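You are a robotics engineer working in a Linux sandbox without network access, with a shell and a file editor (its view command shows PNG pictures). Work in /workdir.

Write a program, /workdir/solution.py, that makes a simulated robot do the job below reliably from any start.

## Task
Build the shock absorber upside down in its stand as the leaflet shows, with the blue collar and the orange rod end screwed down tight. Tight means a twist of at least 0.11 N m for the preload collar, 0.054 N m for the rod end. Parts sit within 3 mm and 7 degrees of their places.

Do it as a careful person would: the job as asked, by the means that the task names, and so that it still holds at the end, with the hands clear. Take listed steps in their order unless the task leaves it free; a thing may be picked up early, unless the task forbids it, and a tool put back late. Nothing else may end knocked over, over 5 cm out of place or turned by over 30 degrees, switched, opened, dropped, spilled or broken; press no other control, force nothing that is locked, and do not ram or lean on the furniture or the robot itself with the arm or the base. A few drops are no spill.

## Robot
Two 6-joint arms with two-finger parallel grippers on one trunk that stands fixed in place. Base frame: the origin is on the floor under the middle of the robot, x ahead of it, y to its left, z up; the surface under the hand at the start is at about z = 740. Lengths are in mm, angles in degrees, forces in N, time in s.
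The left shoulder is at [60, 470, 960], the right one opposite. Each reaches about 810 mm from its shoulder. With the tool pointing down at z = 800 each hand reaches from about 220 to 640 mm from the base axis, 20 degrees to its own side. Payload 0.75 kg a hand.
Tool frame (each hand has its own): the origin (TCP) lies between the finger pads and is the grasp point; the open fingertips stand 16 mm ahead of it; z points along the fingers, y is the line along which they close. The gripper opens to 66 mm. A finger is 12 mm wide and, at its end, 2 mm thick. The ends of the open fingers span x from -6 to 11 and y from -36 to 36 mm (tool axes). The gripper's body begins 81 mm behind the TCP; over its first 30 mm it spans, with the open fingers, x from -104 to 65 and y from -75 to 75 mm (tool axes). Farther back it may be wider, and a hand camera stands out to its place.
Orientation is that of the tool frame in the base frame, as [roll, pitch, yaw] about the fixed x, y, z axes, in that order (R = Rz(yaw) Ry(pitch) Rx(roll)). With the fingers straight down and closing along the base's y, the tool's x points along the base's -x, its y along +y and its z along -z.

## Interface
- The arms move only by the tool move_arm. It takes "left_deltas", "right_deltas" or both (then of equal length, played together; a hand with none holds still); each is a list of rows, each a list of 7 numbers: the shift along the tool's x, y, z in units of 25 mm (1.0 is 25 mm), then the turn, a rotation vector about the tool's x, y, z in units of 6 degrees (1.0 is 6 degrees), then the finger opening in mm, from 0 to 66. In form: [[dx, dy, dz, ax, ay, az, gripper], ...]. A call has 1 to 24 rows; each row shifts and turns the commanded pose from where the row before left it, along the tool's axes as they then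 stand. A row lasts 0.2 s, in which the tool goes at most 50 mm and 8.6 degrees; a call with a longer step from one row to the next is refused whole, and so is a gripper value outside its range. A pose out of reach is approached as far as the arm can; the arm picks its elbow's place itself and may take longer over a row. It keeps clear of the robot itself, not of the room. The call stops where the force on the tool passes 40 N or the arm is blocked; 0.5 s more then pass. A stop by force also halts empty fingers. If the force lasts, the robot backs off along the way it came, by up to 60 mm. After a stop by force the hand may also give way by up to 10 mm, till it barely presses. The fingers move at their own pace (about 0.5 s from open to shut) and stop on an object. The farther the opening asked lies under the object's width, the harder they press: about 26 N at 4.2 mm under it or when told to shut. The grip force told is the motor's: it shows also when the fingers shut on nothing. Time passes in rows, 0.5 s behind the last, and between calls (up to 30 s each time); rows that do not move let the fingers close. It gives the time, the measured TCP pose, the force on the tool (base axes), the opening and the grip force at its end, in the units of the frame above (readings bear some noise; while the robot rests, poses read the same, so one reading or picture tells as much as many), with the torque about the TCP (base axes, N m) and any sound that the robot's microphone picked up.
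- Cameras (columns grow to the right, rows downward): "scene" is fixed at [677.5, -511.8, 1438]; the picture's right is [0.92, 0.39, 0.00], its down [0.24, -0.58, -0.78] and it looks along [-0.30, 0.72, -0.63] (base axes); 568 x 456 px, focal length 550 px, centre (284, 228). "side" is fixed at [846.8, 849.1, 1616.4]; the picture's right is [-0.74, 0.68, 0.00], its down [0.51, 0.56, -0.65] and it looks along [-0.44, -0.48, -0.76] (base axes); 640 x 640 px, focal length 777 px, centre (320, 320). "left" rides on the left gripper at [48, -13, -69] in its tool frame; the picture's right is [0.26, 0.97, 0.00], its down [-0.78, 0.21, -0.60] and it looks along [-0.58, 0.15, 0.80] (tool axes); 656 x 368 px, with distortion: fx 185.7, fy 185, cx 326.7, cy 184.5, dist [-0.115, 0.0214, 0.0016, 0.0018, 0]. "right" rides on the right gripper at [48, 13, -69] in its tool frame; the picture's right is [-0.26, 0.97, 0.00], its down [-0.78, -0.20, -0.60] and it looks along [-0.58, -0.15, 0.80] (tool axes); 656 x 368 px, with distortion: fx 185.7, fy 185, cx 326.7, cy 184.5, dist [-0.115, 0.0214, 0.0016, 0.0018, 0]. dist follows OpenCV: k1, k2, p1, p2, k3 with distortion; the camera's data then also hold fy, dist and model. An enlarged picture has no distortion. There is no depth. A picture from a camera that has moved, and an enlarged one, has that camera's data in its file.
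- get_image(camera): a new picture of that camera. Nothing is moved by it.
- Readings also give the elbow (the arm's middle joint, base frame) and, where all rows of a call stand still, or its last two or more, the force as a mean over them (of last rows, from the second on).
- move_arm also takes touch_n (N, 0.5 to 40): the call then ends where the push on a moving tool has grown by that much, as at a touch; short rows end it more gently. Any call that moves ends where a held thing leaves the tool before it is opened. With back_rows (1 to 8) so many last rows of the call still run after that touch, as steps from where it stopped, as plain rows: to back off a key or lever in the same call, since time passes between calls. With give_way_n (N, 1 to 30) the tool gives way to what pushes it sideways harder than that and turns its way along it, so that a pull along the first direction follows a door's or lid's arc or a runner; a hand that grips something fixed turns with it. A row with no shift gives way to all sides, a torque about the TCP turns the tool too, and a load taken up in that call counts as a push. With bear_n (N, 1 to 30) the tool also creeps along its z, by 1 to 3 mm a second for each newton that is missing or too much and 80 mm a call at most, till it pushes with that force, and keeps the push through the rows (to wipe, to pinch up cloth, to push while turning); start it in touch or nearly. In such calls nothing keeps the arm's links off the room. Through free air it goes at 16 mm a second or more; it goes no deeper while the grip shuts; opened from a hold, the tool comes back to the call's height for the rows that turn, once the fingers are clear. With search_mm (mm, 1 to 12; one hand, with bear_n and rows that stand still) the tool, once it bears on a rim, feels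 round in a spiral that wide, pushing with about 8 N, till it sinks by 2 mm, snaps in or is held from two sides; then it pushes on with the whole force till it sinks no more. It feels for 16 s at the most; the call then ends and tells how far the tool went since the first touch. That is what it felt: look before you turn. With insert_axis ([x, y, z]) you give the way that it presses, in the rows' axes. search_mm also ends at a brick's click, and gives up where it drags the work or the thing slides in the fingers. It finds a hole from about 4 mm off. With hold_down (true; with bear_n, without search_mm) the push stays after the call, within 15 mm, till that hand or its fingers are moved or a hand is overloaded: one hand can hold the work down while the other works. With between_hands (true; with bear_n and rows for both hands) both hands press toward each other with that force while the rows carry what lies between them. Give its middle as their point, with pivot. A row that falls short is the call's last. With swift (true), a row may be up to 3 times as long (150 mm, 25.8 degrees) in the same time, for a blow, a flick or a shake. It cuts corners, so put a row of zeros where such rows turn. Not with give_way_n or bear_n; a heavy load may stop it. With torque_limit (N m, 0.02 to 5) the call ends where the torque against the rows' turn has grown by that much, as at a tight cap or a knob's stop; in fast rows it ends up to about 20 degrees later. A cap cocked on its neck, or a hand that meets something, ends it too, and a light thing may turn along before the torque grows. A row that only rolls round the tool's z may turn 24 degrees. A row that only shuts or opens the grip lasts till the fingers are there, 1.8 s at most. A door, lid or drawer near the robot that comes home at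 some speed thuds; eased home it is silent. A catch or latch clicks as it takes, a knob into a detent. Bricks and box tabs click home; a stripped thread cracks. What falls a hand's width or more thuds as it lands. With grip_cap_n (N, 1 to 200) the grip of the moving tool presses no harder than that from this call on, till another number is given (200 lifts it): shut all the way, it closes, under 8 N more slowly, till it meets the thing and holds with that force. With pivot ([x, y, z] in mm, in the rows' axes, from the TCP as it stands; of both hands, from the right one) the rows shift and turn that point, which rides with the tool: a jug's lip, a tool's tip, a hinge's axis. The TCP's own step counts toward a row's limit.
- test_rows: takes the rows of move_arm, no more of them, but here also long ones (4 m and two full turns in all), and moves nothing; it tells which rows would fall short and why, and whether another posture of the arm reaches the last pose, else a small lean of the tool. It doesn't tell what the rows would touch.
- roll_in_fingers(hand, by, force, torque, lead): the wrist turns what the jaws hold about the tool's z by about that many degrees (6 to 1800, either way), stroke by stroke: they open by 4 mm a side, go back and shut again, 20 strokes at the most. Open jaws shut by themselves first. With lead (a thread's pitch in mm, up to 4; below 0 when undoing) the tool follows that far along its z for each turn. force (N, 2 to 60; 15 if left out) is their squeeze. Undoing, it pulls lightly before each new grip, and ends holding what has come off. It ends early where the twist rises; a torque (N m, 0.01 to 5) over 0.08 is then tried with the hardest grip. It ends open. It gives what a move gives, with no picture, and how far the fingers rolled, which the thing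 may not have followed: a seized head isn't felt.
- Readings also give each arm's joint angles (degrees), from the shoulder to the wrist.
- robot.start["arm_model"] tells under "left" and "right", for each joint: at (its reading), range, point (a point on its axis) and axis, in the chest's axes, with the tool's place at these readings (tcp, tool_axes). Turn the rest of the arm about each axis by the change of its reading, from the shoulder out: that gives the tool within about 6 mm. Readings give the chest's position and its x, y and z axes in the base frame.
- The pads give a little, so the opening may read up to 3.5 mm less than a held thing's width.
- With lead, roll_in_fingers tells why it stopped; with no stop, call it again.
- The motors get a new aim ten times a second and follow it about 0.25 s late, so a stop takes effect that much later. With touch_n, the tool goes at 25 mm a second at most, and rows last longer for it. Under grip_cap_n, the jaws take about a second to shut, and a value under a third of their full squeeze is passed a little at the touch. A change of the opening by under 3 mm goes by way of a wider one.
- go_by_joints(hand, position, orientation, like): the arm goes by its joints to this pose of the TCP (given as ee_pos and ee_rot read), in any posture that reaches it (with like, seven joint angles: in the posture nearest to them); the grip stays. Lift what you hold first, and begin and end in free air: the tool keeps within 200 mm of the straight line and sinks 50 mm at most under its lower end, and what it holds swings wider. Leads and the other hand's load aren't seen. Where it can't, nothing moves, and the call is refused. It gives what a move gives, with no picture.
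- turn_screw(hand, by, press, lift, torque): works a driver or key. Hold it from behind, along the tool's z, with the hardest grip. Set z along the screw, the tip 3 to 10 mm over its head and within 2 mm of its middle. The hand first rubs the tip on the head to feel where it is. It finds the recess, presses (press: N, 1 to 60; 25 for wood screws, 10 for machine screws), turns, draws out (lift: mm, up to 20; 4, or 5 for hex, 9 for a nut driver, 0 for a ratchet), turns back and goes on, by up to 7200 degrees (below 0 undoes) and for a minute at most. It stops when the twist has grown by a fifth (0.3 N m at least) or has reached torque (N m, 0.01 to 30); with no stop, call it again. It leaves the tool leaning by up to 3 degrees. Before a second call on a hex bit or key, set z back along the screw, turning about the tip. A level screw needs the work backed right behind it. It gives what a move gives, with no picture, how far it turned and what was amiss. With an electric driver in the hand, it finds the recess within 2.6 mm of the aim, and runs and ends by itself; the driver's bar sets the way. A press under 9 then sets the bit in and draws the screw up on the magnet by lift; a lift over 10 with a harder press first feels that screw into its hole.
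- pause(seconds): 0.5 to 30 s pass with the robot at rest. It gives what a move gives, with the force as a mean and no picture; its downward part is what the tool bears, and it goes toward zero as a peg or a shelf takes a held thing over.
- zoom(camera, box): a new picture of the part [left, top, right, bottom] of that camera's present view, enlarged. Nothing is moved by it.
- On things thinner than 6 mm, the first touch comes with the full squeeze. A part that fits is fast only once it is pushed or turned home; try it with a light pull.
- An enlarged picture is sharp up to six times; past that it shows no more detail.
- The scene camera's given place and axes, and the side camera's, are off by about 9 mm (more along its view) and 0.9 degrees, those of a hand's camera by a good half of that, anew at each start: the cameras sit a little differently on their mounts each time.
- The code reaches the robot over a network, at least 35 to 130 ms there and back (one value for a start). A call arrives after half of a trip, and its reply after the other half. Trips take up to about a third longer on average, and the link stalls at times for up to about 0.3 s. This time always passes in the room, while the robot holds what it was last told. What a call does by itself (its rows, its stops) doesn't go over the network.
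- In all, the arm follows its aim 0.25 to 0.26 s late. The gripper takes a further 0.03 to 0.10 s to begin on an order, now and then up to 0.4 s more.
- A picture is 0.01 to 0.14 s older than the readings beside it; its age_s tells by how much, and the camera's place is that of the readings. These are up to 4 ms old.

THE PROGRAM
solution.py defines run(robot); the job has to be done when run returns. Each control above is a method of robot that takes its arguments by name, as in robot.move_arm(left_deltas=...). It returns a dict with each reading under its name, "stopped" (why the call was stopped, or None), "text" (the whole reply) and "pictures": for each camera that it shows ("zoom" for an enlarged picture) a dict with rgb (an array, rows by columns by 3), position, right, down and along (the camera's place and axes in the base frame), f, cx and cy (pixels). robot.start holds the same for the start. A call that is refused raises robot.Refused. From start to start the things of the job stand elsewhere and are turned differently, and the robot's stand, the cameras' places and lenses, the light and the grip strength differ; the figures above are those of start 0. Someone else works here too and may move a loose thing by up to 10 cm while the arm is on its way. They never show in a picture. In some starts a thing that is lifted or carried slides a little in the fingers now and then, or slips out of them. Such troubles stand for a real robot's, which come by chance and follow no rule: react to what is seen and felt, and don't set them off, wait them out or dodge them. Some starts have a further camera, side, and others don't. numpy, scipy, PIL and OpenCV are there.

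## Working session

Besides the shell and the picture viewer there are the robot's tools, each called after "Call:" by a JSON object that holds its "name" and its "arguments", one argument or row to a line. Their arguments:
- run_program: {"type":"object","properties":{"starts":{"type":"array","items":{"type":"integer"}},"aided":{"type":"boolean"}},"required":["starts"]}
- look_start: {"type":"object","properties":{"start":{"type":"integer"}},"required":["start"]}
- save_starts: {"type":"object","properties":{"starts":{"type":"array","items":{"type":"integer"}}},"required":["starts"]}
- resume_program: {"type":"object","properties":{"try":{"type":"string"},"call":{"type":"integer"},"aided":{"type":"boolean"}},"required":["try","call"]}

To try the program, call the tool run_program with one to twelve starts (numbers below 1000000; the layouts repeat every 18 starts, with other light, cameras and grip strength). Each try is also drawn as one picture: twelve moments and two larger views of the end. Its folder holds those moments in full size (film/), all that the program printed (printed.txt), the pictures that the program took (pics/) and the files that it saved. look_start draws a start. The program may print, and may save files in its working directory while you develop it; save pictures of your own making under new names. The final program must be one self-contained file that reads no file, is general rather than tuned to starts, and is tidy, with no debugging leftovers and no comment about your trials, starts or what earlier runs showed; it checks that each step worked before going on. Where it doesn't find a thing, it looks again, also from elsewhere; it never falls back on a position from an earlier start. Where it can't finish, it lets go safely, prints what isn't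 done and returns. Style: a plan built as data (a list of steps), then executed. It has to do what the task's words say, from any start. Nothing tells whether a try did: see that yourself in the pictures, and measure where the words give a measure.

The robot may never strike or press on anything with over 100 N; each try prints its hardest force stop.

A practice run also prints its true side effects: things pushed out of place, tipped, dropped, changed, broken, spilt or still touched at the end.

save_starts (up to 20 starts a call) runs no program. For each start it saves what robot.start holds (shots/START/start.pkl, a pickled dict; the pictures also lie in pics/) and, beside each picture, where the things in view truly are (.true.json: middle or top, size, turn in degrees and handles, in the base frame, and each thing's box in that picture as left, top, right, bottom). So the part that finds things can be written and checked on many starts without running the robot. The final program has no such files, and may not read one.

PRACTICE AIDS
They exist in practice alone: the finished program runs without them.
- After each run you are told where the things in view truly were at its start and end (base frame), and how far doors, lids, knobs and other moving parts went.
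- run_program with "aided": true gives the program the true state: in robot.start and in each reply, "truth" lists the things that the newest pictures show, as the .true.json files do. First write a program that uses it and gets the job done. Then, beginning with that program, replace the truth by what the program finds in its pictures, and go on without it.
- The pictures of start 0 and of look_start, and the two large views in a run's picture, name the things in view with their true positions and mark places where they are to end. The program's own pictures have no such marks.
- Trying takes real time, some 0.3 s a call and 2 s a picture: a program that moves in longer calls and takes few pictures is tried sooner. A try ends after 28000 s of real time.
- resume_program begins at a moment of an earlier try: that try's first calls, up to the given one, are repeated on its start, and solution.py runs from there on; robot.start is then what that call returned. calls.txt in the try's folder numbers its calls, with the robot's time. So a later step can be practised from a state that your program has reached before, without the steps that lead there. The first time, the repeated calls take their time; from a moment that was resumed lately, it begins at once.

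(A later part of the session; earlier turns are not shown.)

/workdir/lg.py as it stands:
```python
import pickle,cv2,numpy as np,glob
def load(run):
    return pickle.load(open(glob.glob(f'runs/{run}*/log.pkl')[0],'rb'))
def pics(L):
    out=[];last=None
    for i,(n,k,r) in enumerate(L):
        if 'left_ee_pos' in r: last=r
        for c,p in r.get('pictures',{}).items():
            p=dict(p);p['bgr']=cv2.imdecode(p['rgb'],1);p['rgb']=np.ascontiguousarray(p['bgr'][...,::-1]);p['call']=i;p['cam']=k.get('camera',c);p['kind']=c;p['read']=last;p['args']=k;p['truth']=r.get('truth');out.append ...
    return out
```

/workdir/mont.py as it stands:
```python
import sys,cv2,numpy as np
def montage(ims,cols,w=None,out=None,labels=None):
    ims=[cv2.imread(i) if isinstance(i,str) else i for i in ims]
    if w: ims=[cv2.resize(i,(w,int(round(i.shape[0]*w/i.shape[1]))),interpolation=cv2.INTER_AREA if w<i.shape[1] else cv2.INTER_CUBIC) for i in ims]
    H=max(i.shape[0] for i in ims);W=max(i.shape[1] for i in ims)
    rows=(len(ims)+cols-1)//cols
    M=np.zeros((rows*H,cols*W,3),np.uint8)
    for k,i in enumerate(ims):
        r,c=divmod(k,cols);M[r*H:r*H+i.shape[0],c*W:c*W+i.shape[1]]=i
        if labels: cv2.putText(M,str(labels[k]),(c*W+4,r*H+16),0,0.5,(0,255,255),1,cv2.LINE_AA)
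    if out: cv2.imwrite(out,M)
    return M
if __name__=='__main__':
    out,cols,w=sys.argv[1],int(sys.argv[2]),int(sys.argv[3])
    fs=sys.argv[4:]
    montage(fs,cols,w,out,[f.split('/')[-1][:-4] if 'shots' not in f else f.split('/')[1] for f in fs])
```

View /workdir/v/a.jpg

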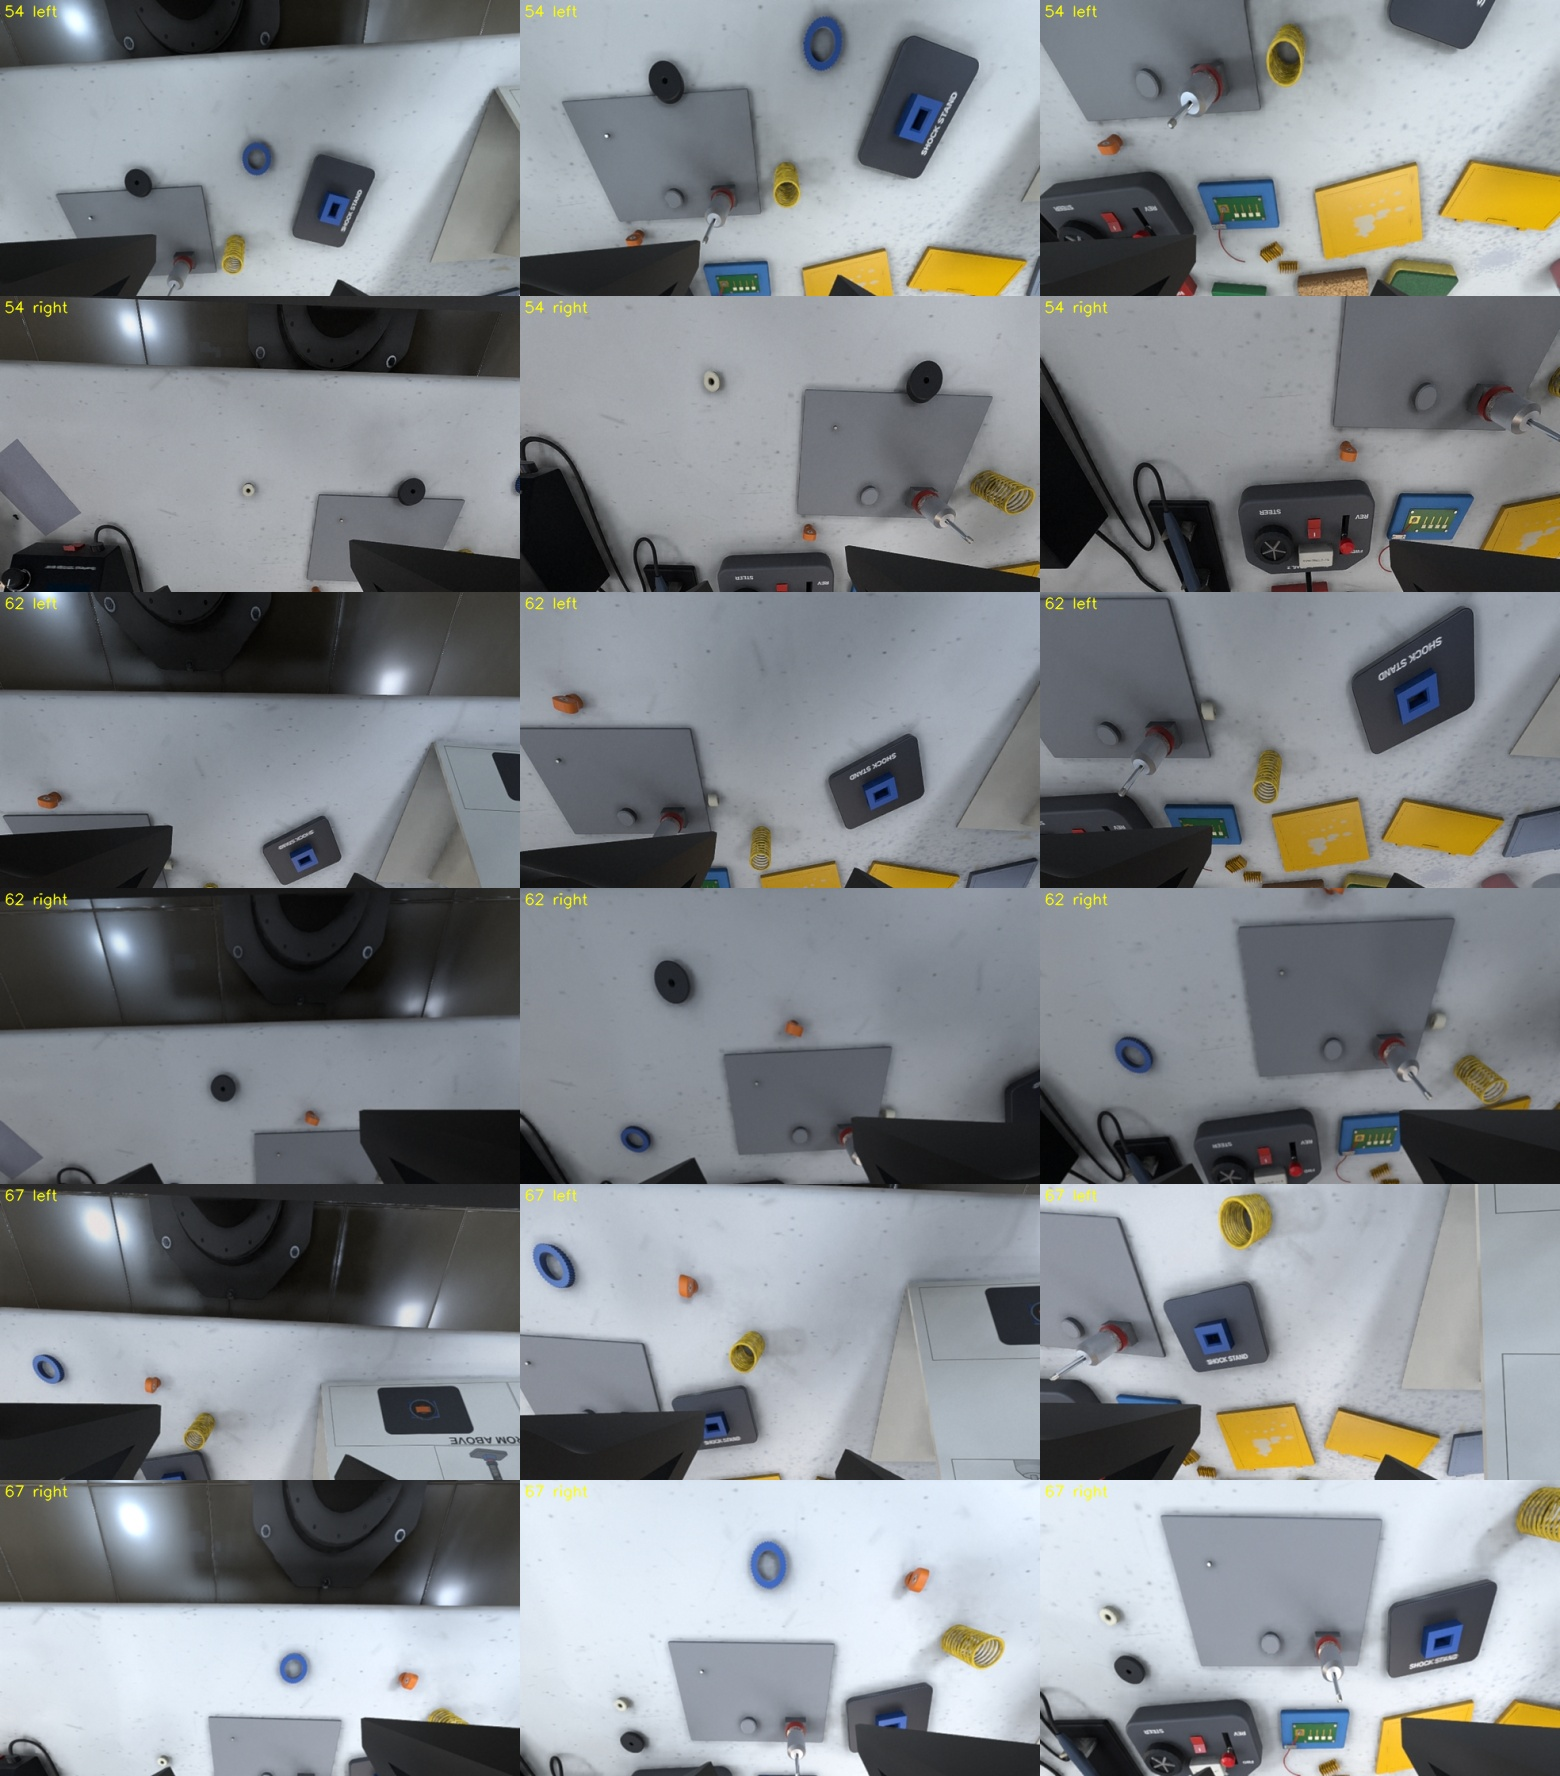

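```bash
cd /workdir && ls . src dev exp && cat src/00_head.py src/10_shapes.py
```

```text
.:
an1.py
an2.py
an3.py
an4.py
dev
exp
fit0.py
lg.py
lib0.py
mont.py
pics
runs
sfm.py
shots
show.py
solution.py
src
start0
tr.py
v

dev:
cal.pkl
lib.py
t1.py
t2.py
t3.py
t4.py

exp:
base.py
e1.py
e10.py
e11.py
e12.py
e13.py
e14.py
e2.py
e3.py
e4.py
e5.py
e6.py
e7.py
e8.py
e9.py
h7.py
kin.py
mot.py
s30.py

src:
00_head.py
10_shapes.py
20_vision.py
30_kin.py
"""Build a shock absorber upside down in its stand.

Things are found by their colours in the hand cameras and measured by fitting
their outlines. The same fits calibrate each camera (against its own fingers)
and each arm (against the stand and the holder). One arm builds; the other
fetches what lies out of its reach. The job itself is the list PLAN at the end.

Lengths are in mm, angles in degrees, poses are 4 x 4 matrices.
"""
from dataclasses import dataclass
from itertools import product

import cv2
import numpy as np
from scipy.ndimage import maximum_filter
from scipy.optimize import least_squares
from scipy.spatial.transform import Rotation

TABLE = 740.0
X, Y, Z = np.eye(3)


class Trouble(Exception):
    """A step did not work out; it may be tried again."""


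# ---------------------------------------------------------------- geometry

def unit(v):
    return v / (np.linalg.norm(v, axis=-1, keepdims=True) + 1e-12)


def norm(v):
    return np.linalg.norm(v, axis=-1)


def wrap(angle, period=360.0):
    return (angle + period / 2) % period - period / 2


def shift(v):
    """Pose(s) that shift by the vector(s) v."""
    v = np.asarray(v, float)
    pose = np.tile(np.eye(4), v.shape[:-1] + (1, 1))
    pose[..., :3, 3] = v
    return pose


def turn(axis, angle=1.0):
    """Pose(s) that turn by the rotation vector(s) axis * angle."""
    vector = np.asarray(angle, float)[..., None] * axis
    pose = shift(np.zeros(vector.shape))
    matrix = Rotation.from_rotvec(vector.reshape(-1, 3), degrees=True).as_matrix()
    pose[..., :3, :3] = matrix.reshape(vector.shape + (3,))
    return pose


def rotation_vector(pose):
    return Rotation.from_matrix(pose[..., :3, :3]).as_rotvec(degrees=True)


def origin(pose):
    return pose[..., :3, 3]


def axis_of(pose):
    return pose[..., :3, 2]


def inverse(pose):
    return np.linalg.inv(pose)


def carry(pose, points):
    """Points given in the frame(s) pose, in the outer frame."""
    points = np.asarray(points, float)
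    if points.ndim == 1:
        return pose[..., :3, :3] @ points + origin(pose)
    return points @ np.swapaxes(pose[..., :3, :3], -1, -2) + origin(pose)[..., None, :]


def turned_about(pose, point, vector):
    return shift(point) @ turn(vector) @ shift(-point) @ pose


def angle_between(a, b):
    return np.degrees(np.arccos(np.clip((unit(a) * unit(b)).sum(-1), -1, 1)))


def swing(a, b):
    """The rotation vector that takes direction a to direction b."""
    return unit(np.cross(a, b)) * angle_between(a, b)


def heading(v):
    return np.degrees(np.arctan2(v[..., 1], v[..., 0]))


def yaw_of(pose):
    return heading(pose[..., :3, 0])


def between(a, b, fractions):
    """Poses on the straight way from pose a to pose b."""
    fractions = np.asarray(fractions, float)
    poses = turn(rotation_vector(b @ inverse(a)), fractions) @ a
    poses[:, :3, 3] = origin(a) + np.outer(fractions, origin(b) - origin(a))
    return poses


# ------------------------------------------------------------------ shapes

class Piece:
    """A convex solid spanned between two rings of corners, in one colour.

    A piece without thickness is a mark on another one, such as a hole's mouth.
    """

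    def __init__(self, lower, upper, colour=None):
        self.colour = colour
        self.corners = np.vstack([lower, upper])
        self.flat = np.allclose(lower, upper)
        self.middle = self.corners.mean(0)
        n = len(lower)
        this, following = np.arange(n), (np.arange(n) + 1) % n
        top = unit(np.cross(upper - upper.mean(0), upper[following] - upper.mean(0)).sum(0))
        sides = unit(np.cross(lower[following] - lower, top if self.flat else upper - lower))
        self.normals = np.vstack([sides, -top, top])
        self.offsets = (self.normals * np.vstack([lower, lower[0], upper[0]])).sum(1)
        self.edges = np.vstack([np.c_[this, following], np.c_[this, following] + n,
                                np.c_[this, this + n]])
        self.faces = np.vstack([np.c_[this, np.full(n, n)], np.c_[this, np.full(n, n + 1)],
                                np.c_[this, (this - 1) % n]])

    def outline(self, eye):
        """The ends of the edges that bound the piece as seen from eye."""
        front = self.normals @ eye > self.offsets
        if self.flat:
            seen = (self.faces[:, 1] == len(front) - 1) & front[-1]
        else:
            seen = front[self.faces[:, 0]] != front[self.faces[:, 1]]
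        return self.corners[self.edges[seen]]

    def hides(self, points, eye, margin=0.0):
        """Which points lie behind the piece, grown by margin, as seen from eye."""
        if self.flat:
            return np.zeros(len(points), bool)
        room = self.offsets + margin - points @ self.normals.T
        rate = unit(eye - points) @ self.normals.T + 1e-12
        enter = np.where(rate < 0, room / rate, 0.0).max(1)
        leave = np.where(rate > 0, room / rate, np.inf).min(1)
        return leave > np.maximum(enter, 0) + 0.05


def circle(radius, z):
    a = np.linspace(0, 2 * np.pi, 40, endpoint=False)
    return np.c_[radius * np.cos(a), radius * np.sin(a), np.full(len(a), z)]


def rectangle(length, width, z, radius=0.0):
    arc = np.linspace(0, np.pi / 2, 6 if radius else 1)
    return np.array([[sx * (length / 2 - radius) + radius * np.cos(a + k * np.pi / 2),
                      sy * (width / 2 - radius) + radius * np.sin(a + k * np.pi / 2), z]
                     for k, (sx, sy) in enumerate([(1, 1), (-1, 1), (-1, -1), (1, -1)])
                     for a in arc])


def cone(z0, z1, r0, r1, colour=None, at=np.eye(4)):
    return Piece(carry(at, circle(r0, z0)), carry(at, circle(r1, z1)), colour)


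def drum(z0, z1, radius, colour=None, at=np.eye(4)):
    return cone(z0, z1, radius, radius, colour, at)


def hole(z, radius, at=np.eye(4)):
    return drum(z, z, radius, None, at)


def slab(z0, z1, length, width, colour=None, radius=0.0, at=np.eye(4)):
    return Piece(carry(at, rectangle(length, width, z0, radius)),
                 carry(at, rectangle(length, width, z1, radius)), colour)


# A finger's cross-sections: z, middle x, half width, inner and outer face beyond half the opening.
FINGER = np.array([[-45.0, -1.56, 21.82, 5.75, 28.22], [15.81, 3.23, 4.99, -0.05, 1.66]])


def fingers(gap):
    """The two fingers, in the tool's frame."""
    rings = [rectangle(2 * half, outer - inner, z) + [x, (gap + inner + outer) / 2, 0]
             for z, x, half, inner, outer in FINGER]
    return [Piece(*rings, "black"), Piece(*(ring[::-1] * [1, -1, 1] for ring in rings), "black")]


FLIP = turn(X, 180)
SHAPES = {
    "stand": [slab(0, 12.3, 96, 72, "slate", 8), slab(12, 30, 30.6, 24.6, "blue"),
              slab(30, 30, 17.6, 11.4)],
}
```

```bash
cd /workdir && cat src/20_vision.py src/30_kin.py dev/lib.py
```

```text
# ------------------------------------------------------------------ vision

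def ramp(value, low, high):
    return np.clip((value - low) / (high - low), 0, 1)


class View:
    """An enlarged picture, with its camera's pose and what stands in the way of it."""

    def __init__(self, picture, camera, blinds=()):
        self.camera = camera
        self.blinds = list(blinds)
        self.focal = picture["f"]
        self.centre = np.array([picture["cx"], picture["cy"]]) - 0.5
        rgb = picture["rgb"].astype(np.float32)
        self.size = np.array(rgb.shape[1::-1])
        soft = cv2.GaussianBlur(rgb, (0, 0), 1.2) + 6
        white = self._white(soft[::4, ::4].reshape(-1, 3))
        self.tones = np.sqrt((cv2.GaussianBlur(rgb, (0, 0), 0.8) + 6) / white)
        red, green, blue = np.moveaxis(np.log(soft / white), 2, 0)
        self.light = (soft / white).mean(2)
        self.redness, self.yellowness = red - green, green - blue
        self._colours = {}

    @staticmethod
    def _white(pixels):
        """The colour of the table, taken from the light and nearly grey pixels."""
        tint = pixels.max(1) / pixels.min(1)
        grey = pixels[tint <= max(1.3, np.percentile(tint, 20))]
        light = grey.mean(1)
        level = np.percentile(light, 80)
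        plain = grey[(light > 0.6 * level) & (grey.max(1) < 252)]
        cast = np.median(unit(plain if len(plain) > 50 else grey), 0)
        return (cast / cast.mean() * level).astype(np.float32)

    def colour(self, name):
        """How much each pixel has the named colour, from 0 to 1."""
        if name not in self._colours:
            self._colours[name] = COLOURS[name](self.redness, self.yellowness, self.light).astype(np.float32)
        return self._colours[name]

    def project(self, points, camera=None):
        camera = self.camera if camera is None else camera
        local = (points - origin(camera)) @ camera[:3, :3]
        return local[..., :2] / np.maximum(local[..., 2:], 1) * self.focal + self.centre

    def scale(self, point):
        """Pixels per mm at a point."""
        return self.focal / max((point - origin(self.camera)) @ axis_of(self.camera), 30)

    def point(self, pixel, height):
        """The point at this height that a pixel shows."""
        ray = self.camera[:3, :3] @ np.r_[(pixel - self.centre) / self.focal, 1]
        return origin(self.camera) + ray * (height - origin(self.camera)[2]) / min(ray[2], -1e-3)

    def shows(self, points, blinds=True):
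        pixels = self.project(points)
        seen = ((pixels > 3) & (pixels < self.size - 4)).all(1)
        for shape, pose in self.blinds if blinds else ():
            back = inverse(pose)
            for piece in shape:
                seen &= ~piece.hides(carry(back, points), carry(back, origin(self.camera)), 0.4)
        return seen

    def edges(self, shape, pose, window, blinds=True):
        """Sample a shape's outline and seek the picture's edge across each sample.

        Gives the samples in the shape's frame, and for each its normal in the
        picture, the edge's pixel and a weight for how clear that edge is.
        """
        eye = carry(inverse(pose), origin(self.camera))
        steps = np.arange(-window - 2, window + 3)
        found = [(np.zeros((0, 3)), np.zeros((0, 2)), np.zeros((0, 2)), np.zeros(0))]
        for piece in shape:
            ends = piece.outline(eye)
            if not len(ends):
                continue
            span = np.diff(self.project(carry(pose, ends)), axis=1)[:, 0]
            total = np.r_[0, np.cumsum(np.minimum(norm(span), 1000))]
            at = np.arange(1.5, total[-1], 3.0)
            k = np.searchsorted(total, at) - 1
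            share = ((at - total[k]) / np.diff(total)[k])[:, None]
            points = ends[k, 0] * (1 - share) + ends[k, 1] * share
            seen = self.shows(carry(pose, points), blinds)
            for other in shape:
                if other is not piece:
                    seen &= ~other.hides(points, eye)
            if not seen.any():
                continue
            points, along = points[seen], unit(span[k[seen]])
            pixels = self.project(carry(pose, points))
            normals = along[:, ::-1] * [1, -1]
            normals *= np.sign(((pixels - self.project(carry(pose, piece.middle))) * normals).sum(1))[:, None]
            lines = pixels[:, None] + steps[:, None] * normals[:, None]

            def slope(image):
                profile = sum(cv2.remap(image, (lines + side * along[:, None]).astype(np.float32), None,
                                        cv2.INTER_LINEAR, borderMode=cv2.BORDER_REPLICATE) for side in (-1, 0, 1))
                return (profile[:, :-2] - profile[:, 2:]) / 3

            contrast = norm(slope(self.tones ** 2)) 
            clarity = norm(slope(self.tones))
            appeal = np.minimum(clarity, 0.15) + 0.1 * clarity
            if piece.colour:
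                appeal = appeal * (1 + np.clip(6 * slope(self.colour(piece.colour)), -0.7, 2))
            peak = (contrast[:, 1:-1] >= contrast[:, :-2]) & (contrast[:, 1:-1] >= contrast[:, 2:])
            best = np.argmax(peak * appeal[:, 1:-1] * np.exp(-0.5 * (steps[2:-2] / window) ** 2), 1)
            rows = np.arange(len(best))
            a, b, c = (contrast[rows, best + i] for i in range(3))
            offset = steps[best + 2] + 0.5 * np.clip((a - c) / (a - 2 * b + c - 1e-9), -1, 1)
            weights = peak[rows, best] * ramp(clarity[rows, best + 1], 0.02, 0.08)
            found.append((points, normals, pixels + offset[:, None] * normals, weights))
        return [np.concatenate(column) for column in zip(*found)]

    def misses(self, edges, pose, camera=None):
        """By how many pixels the samples of a shape at pose miss their edges."""
        points, normals, pixels, _ = edges
        return ((self.project(carry(pose, points), camera) - pixels) * normals).sum(1)

    def agreement(self, shape, pose, blinds=True):
        """The share of a shape's visible outline that the picture bears out."""
        edges = self.edges(shape, pose, 3, blinds)
        return ((abs(self.misses(edges, pose)) < 1.3) & (edges[3] > 0.2)).sum() / (len(edges[3]) + 4)


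COLOURS = {
    "blue": lambda r, y, light: ramp(-r - y, 0.3, 0.6),
    "slate": lambda r, y, light: ramp(light, 0.65, 0.45) * ramp(abs(r + y), 0.6, 0.3),
    "black": lambda r, y, light: ramp(light, 0.5, 0.3),
}


def softened(misses, weights, window):
    """Residuals under a Cauchy loss that narrows with the search window."""
    scale = 0.2 * window
    return weights * np.sign(misses) * np.sqrt(np.log1p((misses / scale) ** 2)) * 0.6


def fit(view, shape, pose, spread, axes=np.eye(4), slack=2.0, blinds=True):
    """Fit a shape's outline to a picture, starting up to slack mm off.

    spread tells how far pose may be off along and about the given axes.
    """
    about = shift(origin(pose) - origin(axes)) @ axes
    rest = inverse(about) @ pose

    def moved(x):
        step = x * spread
        return about @ shift(step[:3]) @ turn(step[3:]) @ rest

    x = np.zeros(6)
    widest = max(4.0, slack * view.scale(origin(pose)))
    for window in np.geomspace(widest, 2, 6).round().astype(int):
        edges = view.edges(shape, moved(x), window, blinds)
        x = least_squares(lambda x: np.r_[softened(view.misses(edges, moved(x)), edges[3], window), x],
                          x, method="lm", max_nfev=60).x
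    return moved(x)


# -------------------------------------------------------------- kinematics

class Linkage:
    """An arm's geometry. Its angles: heading, upper arm, elbow, forearm roll, wrist, tool roll."""

    FLANGE = turn(Y, 90)

    def __init__(self, start, hand):
        model = start["arm_model"][hand]
        chest = np.round(start["chest position"])
        points = np.array(model["point"])
        self.shoulder = chest + points[1]
        self.upper, self.fore = norm(points[3] - points[1]), norm(points[5] - points[3])
        self.tool = norm(model["tcp"] - points[5])
        pose = shift(chest + model["tcp"])
        pose[:3, :3] = np.transpose(model["tool_axes"])
        used = [0, 1, 3, 4, 5, 6]
        zero = (self.angles(pose) - np.array(model["at"])[used]) * [0, 1, 1, 0, 1, 0]
        self.low, self.high = np.array(model["range"])[used].T + zero

    def joints(self, q):
        """The elbow's place and the tool's pose."""
        q = np.moveaxis(np.asarray(q, float), -1, 0)
        elbow = shift(self.shoulder) @ turn(Z, q[0]) @ turn(Y, q[1]) @ shift(X * self.upper)
        wrist = elbow @ turn(Y, q[2]) @ shift(X * self.fore) @ turn(X, q[3]) @ turn(Y, q[4])
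        return origin(elbow), wrist @ turn(X, q[5]) @ shift(X * self.tool) @ self.FLANGE

    def pose(self, q):
        return self.joints(q)[1]

    def angles(self, pose):
        """The angles for a pose, elbow up and wrist bent; out of reach the elbow is straight."""
        reach = origin(pose) - axis_of(pose) * self.tool - self.shoulder
        length = norm(reach)
        cosine = (length ** 2 - self.upper ** 2 - self.fore ** 2) / (2 * self.upper * self.fore)
        elbow = np.arccos(np.clip(cosine, -1, 1))
        raised = np.arctan2(self.fore * np.sin(elbow), self.upper + self.fore * np.cos(elbow))
        upper, elbow = np.degrees([-np.arcsin(reach[..., 2] / length) - raised, elbow])
        m = turn(Y, -upper - elbow) @ turn(Z, -heading(reach)) @ pose @ self.FLANGE.T
        wrist = np.degrees([np.arctan2(m[..., 1, 0], -m[..., 2, 0]), np.arccos(np.clip(m[..., 0, 0], -1, 1)),
                            np.arctan2(m[..., 0, 1], m[..., 0, 2])])
        return np.stack([heading(reach), upper, elbow, *wrist], -1)


def read_pose(reply, hand):
    pose = shift(reply[hand + "_ee_pos"])
    pose[:3, :3] = Rotation.from_euler("xyz", reply[hand + "_ee_rot"], degrees=True).as_matrix()
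    return pose


def camera_pose(picture):
    pose = shift(picture["position"])
    pose[:3, :3] = Rotation.from_matrix(np.c_[picture["right"], picture["down"], picture["along"]]).as_matrix()
    return pose


import glob,sys,pickle,time,os
sys.path.insert(0,'/workdir')
for _f in sorted(glob.glob('/workdir/src/*.py')): exec(compile(open(_f).read(),_f,'exec'))
from lg import pics
from mont import montage
np.set_printoptions(precision=2,suppress=True,linewidth=200)
def loadrun(r): return pickle.load(open(sorted(glob.glob(f'/workdir/runs/{r}/log.pkl'))[-1],'rb'))
def draw(bgr,view,items,gamma=.6,k=1):
    im=(255*(bgr/255.)**gamma).astype(np.uint8);im=cv2.resize(im,None,fx=k,fy=k,interpolation=cv2.INTER_CUBIC)
    for shape,pose,*b in items:
        e=view.edges(shape,pose,3,*b);m=view.misses(e,pose)
        for u,mm,w in zip(view.project(carry(pose,e[0])),m,e[3]):
            x,y=((u+.5)*k).astype(int);im[y:y+1+(k>1),x:x+1+(k>1)]=(0,255,0) if abs(mm)<1.3 and w>.2 else (0,0,255)
    return im
def vec(T): return np.r_[origin(T),rotation_vector(T)]
def mk(x): return shift(x[:3])@turn(x[3:6])
```

```bash
cd /workdir && cat dev/t2.py exp/base.py exp/mot.py exp/e14.py tr.py
```

```text
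from lib import *
import lib
INIT={12:([6.6,-1.9,-4.2,.7,.2,1.1],[-1.26,.28,-.48,2.37,1.57]),3:([-6.6,1,10.7,.3,.1,.6],[-1.74,-.33,.86,4.22,-.41]),30:([-.6,-.9,5.2,.2,-.3,.2],[-1.26,.28,-.48,2.37,1.57])}
D=[];x0=[]
for s,(m,o) in INIT.items():
    L=loadrun(f'005_start{s}');K=Linkage(L[0][2],'left');P=[p for p in pics(L) if p['kind']=='zoom' and p['cam']=='left']
    T=[t for t in L[0][2]['truth'] if t['name']=='shock stand'][0]
    M=shift(np.array(m[:3])+[47.8,-12.8,-69.6])@turn(np.array(m[3:]))@turn(np.array([-31.17,-23.95,72.4]))
    for p in P: p['q']=K.angles(read_pose(p['read'],'left'));p['gap']=p['read']['left_finger_gap'];p['v']=View(p,None)
    D.append((K,M,P,T));x0.append(np.r_[np.zeros(6),np.array(o+[0])*[-1,1,1,-1,1,1],T['centre'][:2],740,T['yaw']])
# finger parameters
f0=np.array([22,4,19,6,-1,1,0,0,0,16.])
def fing(f,gap):
    lib.FINGER=((-30,f[0],f[1],f[2]),(f[9],f[3],f[4],f[5]))
    rings=[rectangle(2*h,o-i,z)+Y*(gap+i+o)/2 for z,h,i,o in lib.FINGER]
    return [Piece(*(carry(turn(Z,sd),r)+X*dx+Y*f[8] for r,dx in zip(rings,f[6:8])),'black') for sd in (0,180)]
f=f0.copy();x=np.array(x0)
def cam(i,p,x): K,M,P,T=D[i];return K.pose(p['q']+x[6:12])@M@mk(x)
# stand PnP
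for i,(K,M,P,T) in enumerate(D):
    S=shift(x[i,12:15])@turn(Z,x[i,15])
    for p in P[5:]:
        v=p['v'];v.camera=cam(i,p,x[i]);v.blinds=[(fing(f,p['gap']),v.camera@inverse(M))]
        F=fit(v,SHAPES['stand'],S,np.array([20,20,20,5,5,5.]),slack=4);p['ag']=v.agreement(SHAPES['stand'],F);p['pnp']=inverse(v.camera)@F
    print(np.array([p['ag'] for p in P[5:]]))
# fingers in tool frame with mounts fixed first
def bary(sh,pts):
    C=np.vstack([p.corners for p in sh]);E=np.vstack([p.edges+8*k for k,p in enumerate(sh)]);a,b=C[E[:,0]],C[E[:,1]]
    t=np.clip(((pts[:,None]-a)*(b-a)).sum(2)/((b-a)**2).sum(1),0,1);d=norm(a+t[...,None]*(b-a)-pts[:,None]);k=d.argmin(1);return E[k],t[np.arange(len(k)),k][:,None]
for it,w in enumerate([40,30,20,12,8,5,3,2,2]):
    O=[]
    for i,(K,M,P,T) in enumerate(D):
        for p in P[:5]:
            v=p['v'];v.camera=M@mk(x[i]);v.blinds=[];sh=fing(f,p['gap']);e=v.edges(sh,np.eye(4),w);e[3]=e[3]*(e[0][:,2]>-20);O.append((i,p,e,*bary(sh,e[0])))
    def res(y):
        f=y[:10];x=y[10:].reshape(3,16);r=[]
        for i,p,e,E,t in O:
            C=np.vstack([q.corners for q in fing(f,p['gap'])]);r.append(softened(p['v'].misses([C[E[:,0]]*(1-t)+C[E[:,1]]*t,*e[1:]],np.eye(4),D[i][1]@mk(x[i])),e[3],w))
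        r.append((f-f0)*[.1,.1,.1,.1,.1,.1,.1,.1,.1,.5]);r.append(((x-x0)*([.05]*6+[.2]*6+[2,2,20,2])).ravel())
        for i,(K,M,P,T) in enumerate(D):
            G=[p for p in P[5:] if p['ag']>.7];S=shift(x[i,12:15])@turn(Z,x[i,15])
            F=K.pose(np.array([p['q'] for p in G])+x[i,6:12])@M@mk(x[i])@np.array([p['pnp'] for p in G])
            e=np.c_[origin(F)-origin(S),rotation_vector(F@inverse(S))];res.e[i]=e;e=e/[.4,.4,.4,.25,.25,.2];r.append((np.sign(e)*np.sqrt(np.log1p((e/2)**2))*2).ravel())
        return np.concatenate(r)
    res.e=[0]*3
    y=least_squares(res,np.r_[f,x.ravel()],max_nfev=4,x_scale='jac').x;f=y[:10];x=y[10:].reshape(3,16);res(y);print(w,f)
print(x);print([np.median(abs(e),0)*1.48 for e in res.e])
pickle.dump({s:(D[i][1]@mk(x[i]),x[i,6:12]) for i,s in enumerate(INIT)},open('cal.pkl','wb'))
ims=[]
for i,(K,M,P,T) in enumerate(D):
    for p in (P[0],P[2]): ims.append(draw(p['bgr'],p['v'],[(fing(f,p['gap']),np.eye(4))]))
montage(ims,2,656,'../v/a.jpg')
import cv2, numpy as np, time, pickle
from scipy.spatial.transform import Rotation as Ro
np.set_printoptions(precision=2,suppress=True,linewidth=200)
class Log:
    def __init__(s,robot):
        s.r=robot; s.start=robot.start; s.Refused=robot.Refused; s.log=[('start',{},s.slim(robot.start))]
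    def slim(s,r):
        r=dict(r); r['pictures']={c:{k:(cv2.imencode('.png',v[...,::-1])[1] if k=='rgb' else v) for k,v in p.items()} for c,p in r.get('pictures',{}).items()}; return r
    def __getattr__(s,n):
        def f(**k):
            r=getattr(s.r,n)(**k); s.log.append((n,k,s.slim(r))); return r
        return f
    def save(s): pickle.dump(s.log,open('log.pkl','wb'))
def Rv(v): return Ro.from_rotvec(np.radians(v)).as_matrix()
def rv(R): return np.degrees(Ro.from_matrix(R).as_rotvec())
DOWN=np.diag([-1.,1,-1])
def down(yaw,tilt=0): return Rv([0,0,yaw])@Rv([0,-tilt,0])@DOWN
class Arm:
    def __init__(s,robot,h):
        s.r=robot;s.h=h;s.read(robot.start);s.cp=s.p.copy();s.cR=s.R.copy();s.g=66
    def read(s,r):
        s.p=np.array(r[s.h+'_ee_pos']);s.R=Ro.from_euler('xyz',r[s.h+'_ee_rot'],degrees=True).as_matrix();s.F=np.array(r[s.h+'_contact_force']);s.q=np.array(r[s.h+'_joint angles']);s.last=r
    def go(s,p=None,R=None,g=None,step=30,n=None,wait=0,**k):
        p=s.cp if p is None else np.array(p,float);R=s.cR if R is None else R
        if g is not None:s.g=g
        w=rv(s.cR.T@R);d=p-s.cp
        n=n or max(1,int(np.ceil(max(np.linalg.norm(d)/step,np.linalg.norm(w)/8))))
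        rows=[];Rc=s.cR
        for i in range(n):
            rows.append([*map(float,Rc.T@d/n/25),*map(float,w/n/6),float(s.g)]);Rc=Rc@Rv(w/n)
        rows+=[[0,0,0,0,0,0,float(s.g)]]*wait
        for i in range(0,len(rows),24):
            r=s.r.move_arm(**{s.h+'_deltas':rows[i:i+24]},**k);s.read(r)
            if r['stopped']: print('STOP',r['stopped'])
        s.cp=p;s.cR=R
        s.r.log[-1][2]['cmd']=(s.h,p.copy(),R.copy())
        return r
class Hand:
    H=np.array([.16,.7,.45,.13,.18,.15])
    def __init__(s,robot,h,start=None):
        s.r=robot;s.h=h;s.K=Kin(start or robot.start,h);s.off=np.zeros(6);s.g=66;s.sync(robot.start)
    def read(s,r):
        s.last=r;s.F=np.array(r.get(s.h+'_mean force',r[s.h+'_contact_force']));s.gap=r[s.h+'_finger_gap']
        s.q=s.K.ik(np.array(r[s.h+'_ee_pos']),Ro.from_euler('xyz',r[s.h+'_ee_rot'],degrees=True).as_matrix(),r[s.h+'_joint angles'])
    @property
    def pose(s): return s.K.fk(s.q+s.off)
    def sync(s,r):
        s.read(r);s.qc=s.q.copy();s.play=np.zeros(6)
    def send(s,QC,**k):
        rows=[];p,R=s.K.fk(s.qc);q0=s.q.copy();c=s.qc;play=s.play.copy();qp=q0.copy()
        for q in QC:
            p1,R1=s.K.fk(q);rows.append([*map(float,R.T@(p1-p)/25),*map(float,rv(R.T@R1)/6),float(s.g)]);p,R=p1,R1
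            n=np.clip(play+q-c,-s.H,s.H);qp=qp+(q-c)-(n-play);play=n;c=q
        for i in range(0,len(rows),24):
            r=s.r.move_arm(**{s.h+'_deltas':rows[i:i+24]},**k);s.read(r)
            if r['stopped']: print('STOP',r['stopped']);s.sync(r);return r
        s.play=np.clip(play+qp-s.q,-s.H,s.H) if abs(qp-q0)[:5].max()<3 else play
        s.qc=np.array(QC[-1]);r0=s.r.log[-1][2];r0['qc']=s.qc.copy();r0['q']=s.q.copy()
        return r
    def follow(s,Q,**k):
        prev=s.q.copy();QC=[];play=s.play.copy()
        for q in Q:
            mv=abs(q-prev)>.04;play=np.where(mv,np.sign(q-prev)*s.H,play);prev=np.where(mv,q,prev);QC.append(s.qc+q-s.q+play-s.play)
        return s.send(QC+QC[-1:]*2,**k)
    def line(s,p,R,step=30,n=None,**k):
        p0,R0=s.pose;w=rv(R@R0.T);p=np.array(p,float)
        n=n or max(1,int(np.ceil(max(np.linalg.norm(p-p0)/step,np.linalg.norm(w)/6))));q=s.q+s.off;Q=[]
        for t in np.arange(1,n+1)/n:
            q=s.K.ik(p0+t*(p-p0),Rv(w*t)@R0,q);Q.append(q-s.off)
        return s.follow(Q,**k)
    def nudge(s,xy,dz=0):
        p,R=s.pose;q=s.K.ik(p+[0,0,dz],R,s.q+s.off);J=s.K.fk(q,True)[2];q[[0,4]]+=np.linalg.solve(J[:2,[0,4]],np.array(xy[:2])-p[:2]);q-=s.off
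        return s.follow([(q+s.q)/2,q])
    def go(s,p,R,tol=None,tries=8,**k):
        s.line(p,R,**k);E=[s.pose[0]-p]
        while tol and len(E)<tries and (np.linalg.norm(E[-1][:2])>tol or abs(E[-1][2])>1.2):
            if abs(E[-1][2])>1.2 or np.linalg.norm(E[-1][:2])>3: s.line(p,R,step=3)
            else: s.nudge(p)
            E.append(s.pose[0]-p)
        print('go',np.array(p),'errs',np.linalg.norm(np.array(E)[:,:2],axis=1),E[-1],'F',s.F,'gap',s.gap)
    def sink(s,xy,z,step=2,free=-1e9,fmax=9,nmax=14):
        o=[]
        while s.pose[0][2]>z+.3 and len(o)<nmax:
            s.nudge(xy if s.pose[0][2]>free else s.pose[0],-min(step,max(1,s.pose[0][2]-z)));o.append(np.r_[s.pose[0]-[*xy[:2],0],s.F[2]].round(1))
            if extra(s.last):print(extra(s.last))
            if s.F[2]>fmax:break
        print('sink',*o)
    def grip(s,g,**k):
        s.g=g;r=s.send([s.qc],**k);print('grip',g,s.gap,r[s.h+'_grasp_force'],s.F,extra(r));return r
    def call(s,n,**k):
        r=getattr(s.r,n)(**k);s.sync(r);print(n,{a:b for a,b in k.items() if 'deltas' not in a},extra(r),s.pose[0],s.F,s.gap,r[s.h+'_ft_torque'],s.q[5].round());return r
    def bear(s,n=8,**k): return s.call('move_arm',**{s.h+'_deltas':[[0,0,0,0,0,0,s.g]]*n},**k)
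def extra(r): return [l for l in r['text'].split('\n') if not l.startswith(('left_','right_','chest','time_s','left joints','right joints'))]
def peek(robot,X,half=70,cam='scene',names=()):
    p=robot.start['pictures'][cam];d=np.array(X)-p['position'];z=d@p['along'];u=p['cx']+p['f']*(d@p['right'])/z;v=p['cy']+p['f']*(d@p['down'])/z;h=half*p['f']/z
    r=robot.zoom(camera=cam,box=[max(0,int(u-h)),max(0,int(v-h)),int(min(2*p["cx"],u+h)),int(min(2*p["cy"],v+h))])
    for t in r.get('truth',[]):
        if t['name'] in names: print('   T',len(robot.log)-1,t['name'],t['centre'],t['yaw'],t['tilt'])
    return {t['name']:t for t in r.get('truth',[])}
def run(robot):
    robot=Log(robot)
    try: main(robot)
    finally: robot.save()
def main(robot):
    H={h:Hand(robot,h) for h in ('left','right')};T={t['name']:t for t in robot.start['truth']}
    def park(h,s): H[h].g=66;H[h].line([295,s*360,1090],down(-25*s))
    def zoom(h,box):
        r=robot.zoom(camera=h,box=box);T.update({t['name']:t for t in r['truth']});return r
    for h,s in (('left',1),('right',-1)):
        A=H[h];p,R=A.pose;A.line([p[0],p[1],max(p[2],1040)],R)
    park('right',-1)
    for h,s in (('left',1),('right',-1)):
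        A=H[h];A.line([300,s*150,1060],down(-15*s))
        for k,(p,R,g) in enumerate([([300,s*150,1020],down(-15*s),66),([370,s*110,1000],down(-15*s,5),50),([420,s*130,1000],down(-15*s,15),66)]):
            A.g=g;A.line(p,R);r=zoom(h,[177,0,477,170]);c=r['pictures']['zoom']
            if k<2: zoom(h,[217,90,437,214])
            if k==0 and s==1: zoom(h,[350,0,650,170])
            for n in ('bump stop','spring seat','rod end','preload collar','shock body','coil spring'):
                if n not in T or T[n].get('done'):continue
                d=np.array(T[n]['centre'])-c['position'];x=np.array([d@c['right'],d@c['down']])/(d@c['along']);r2=x@x;u,v=x*(1-.115*r2+.0214*r2*r2)*185+[326.7,184.5]
                if abs(u-327)<140 and 25<v<135 and n not in DONE:
                    DONE.add(n);v=max(v,32);zoom(h,[int(u-55),int(v-31),int(u+55),int(v+31)]);robot.log[-1][1]['target']=n
        A.line([300,s*150,1080],down(-15*s));park(h,s)
DONE=set()
import json,glob,pickle,os
names=["shock stand","shock parts holder","shock body","bump stop","coil spring","spring seat","preload collar","rod end"]
def truth(s):
    T={}
    for d in os.listdir('/workdir/shots'):
        if int(d)%18==s%18:
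            for f in glob.glob(f'/workdir/shots/{d}/pics/*.true.json'):
                for t in json.load(open(f))['things']: T[t['name']]=t
    return T
```

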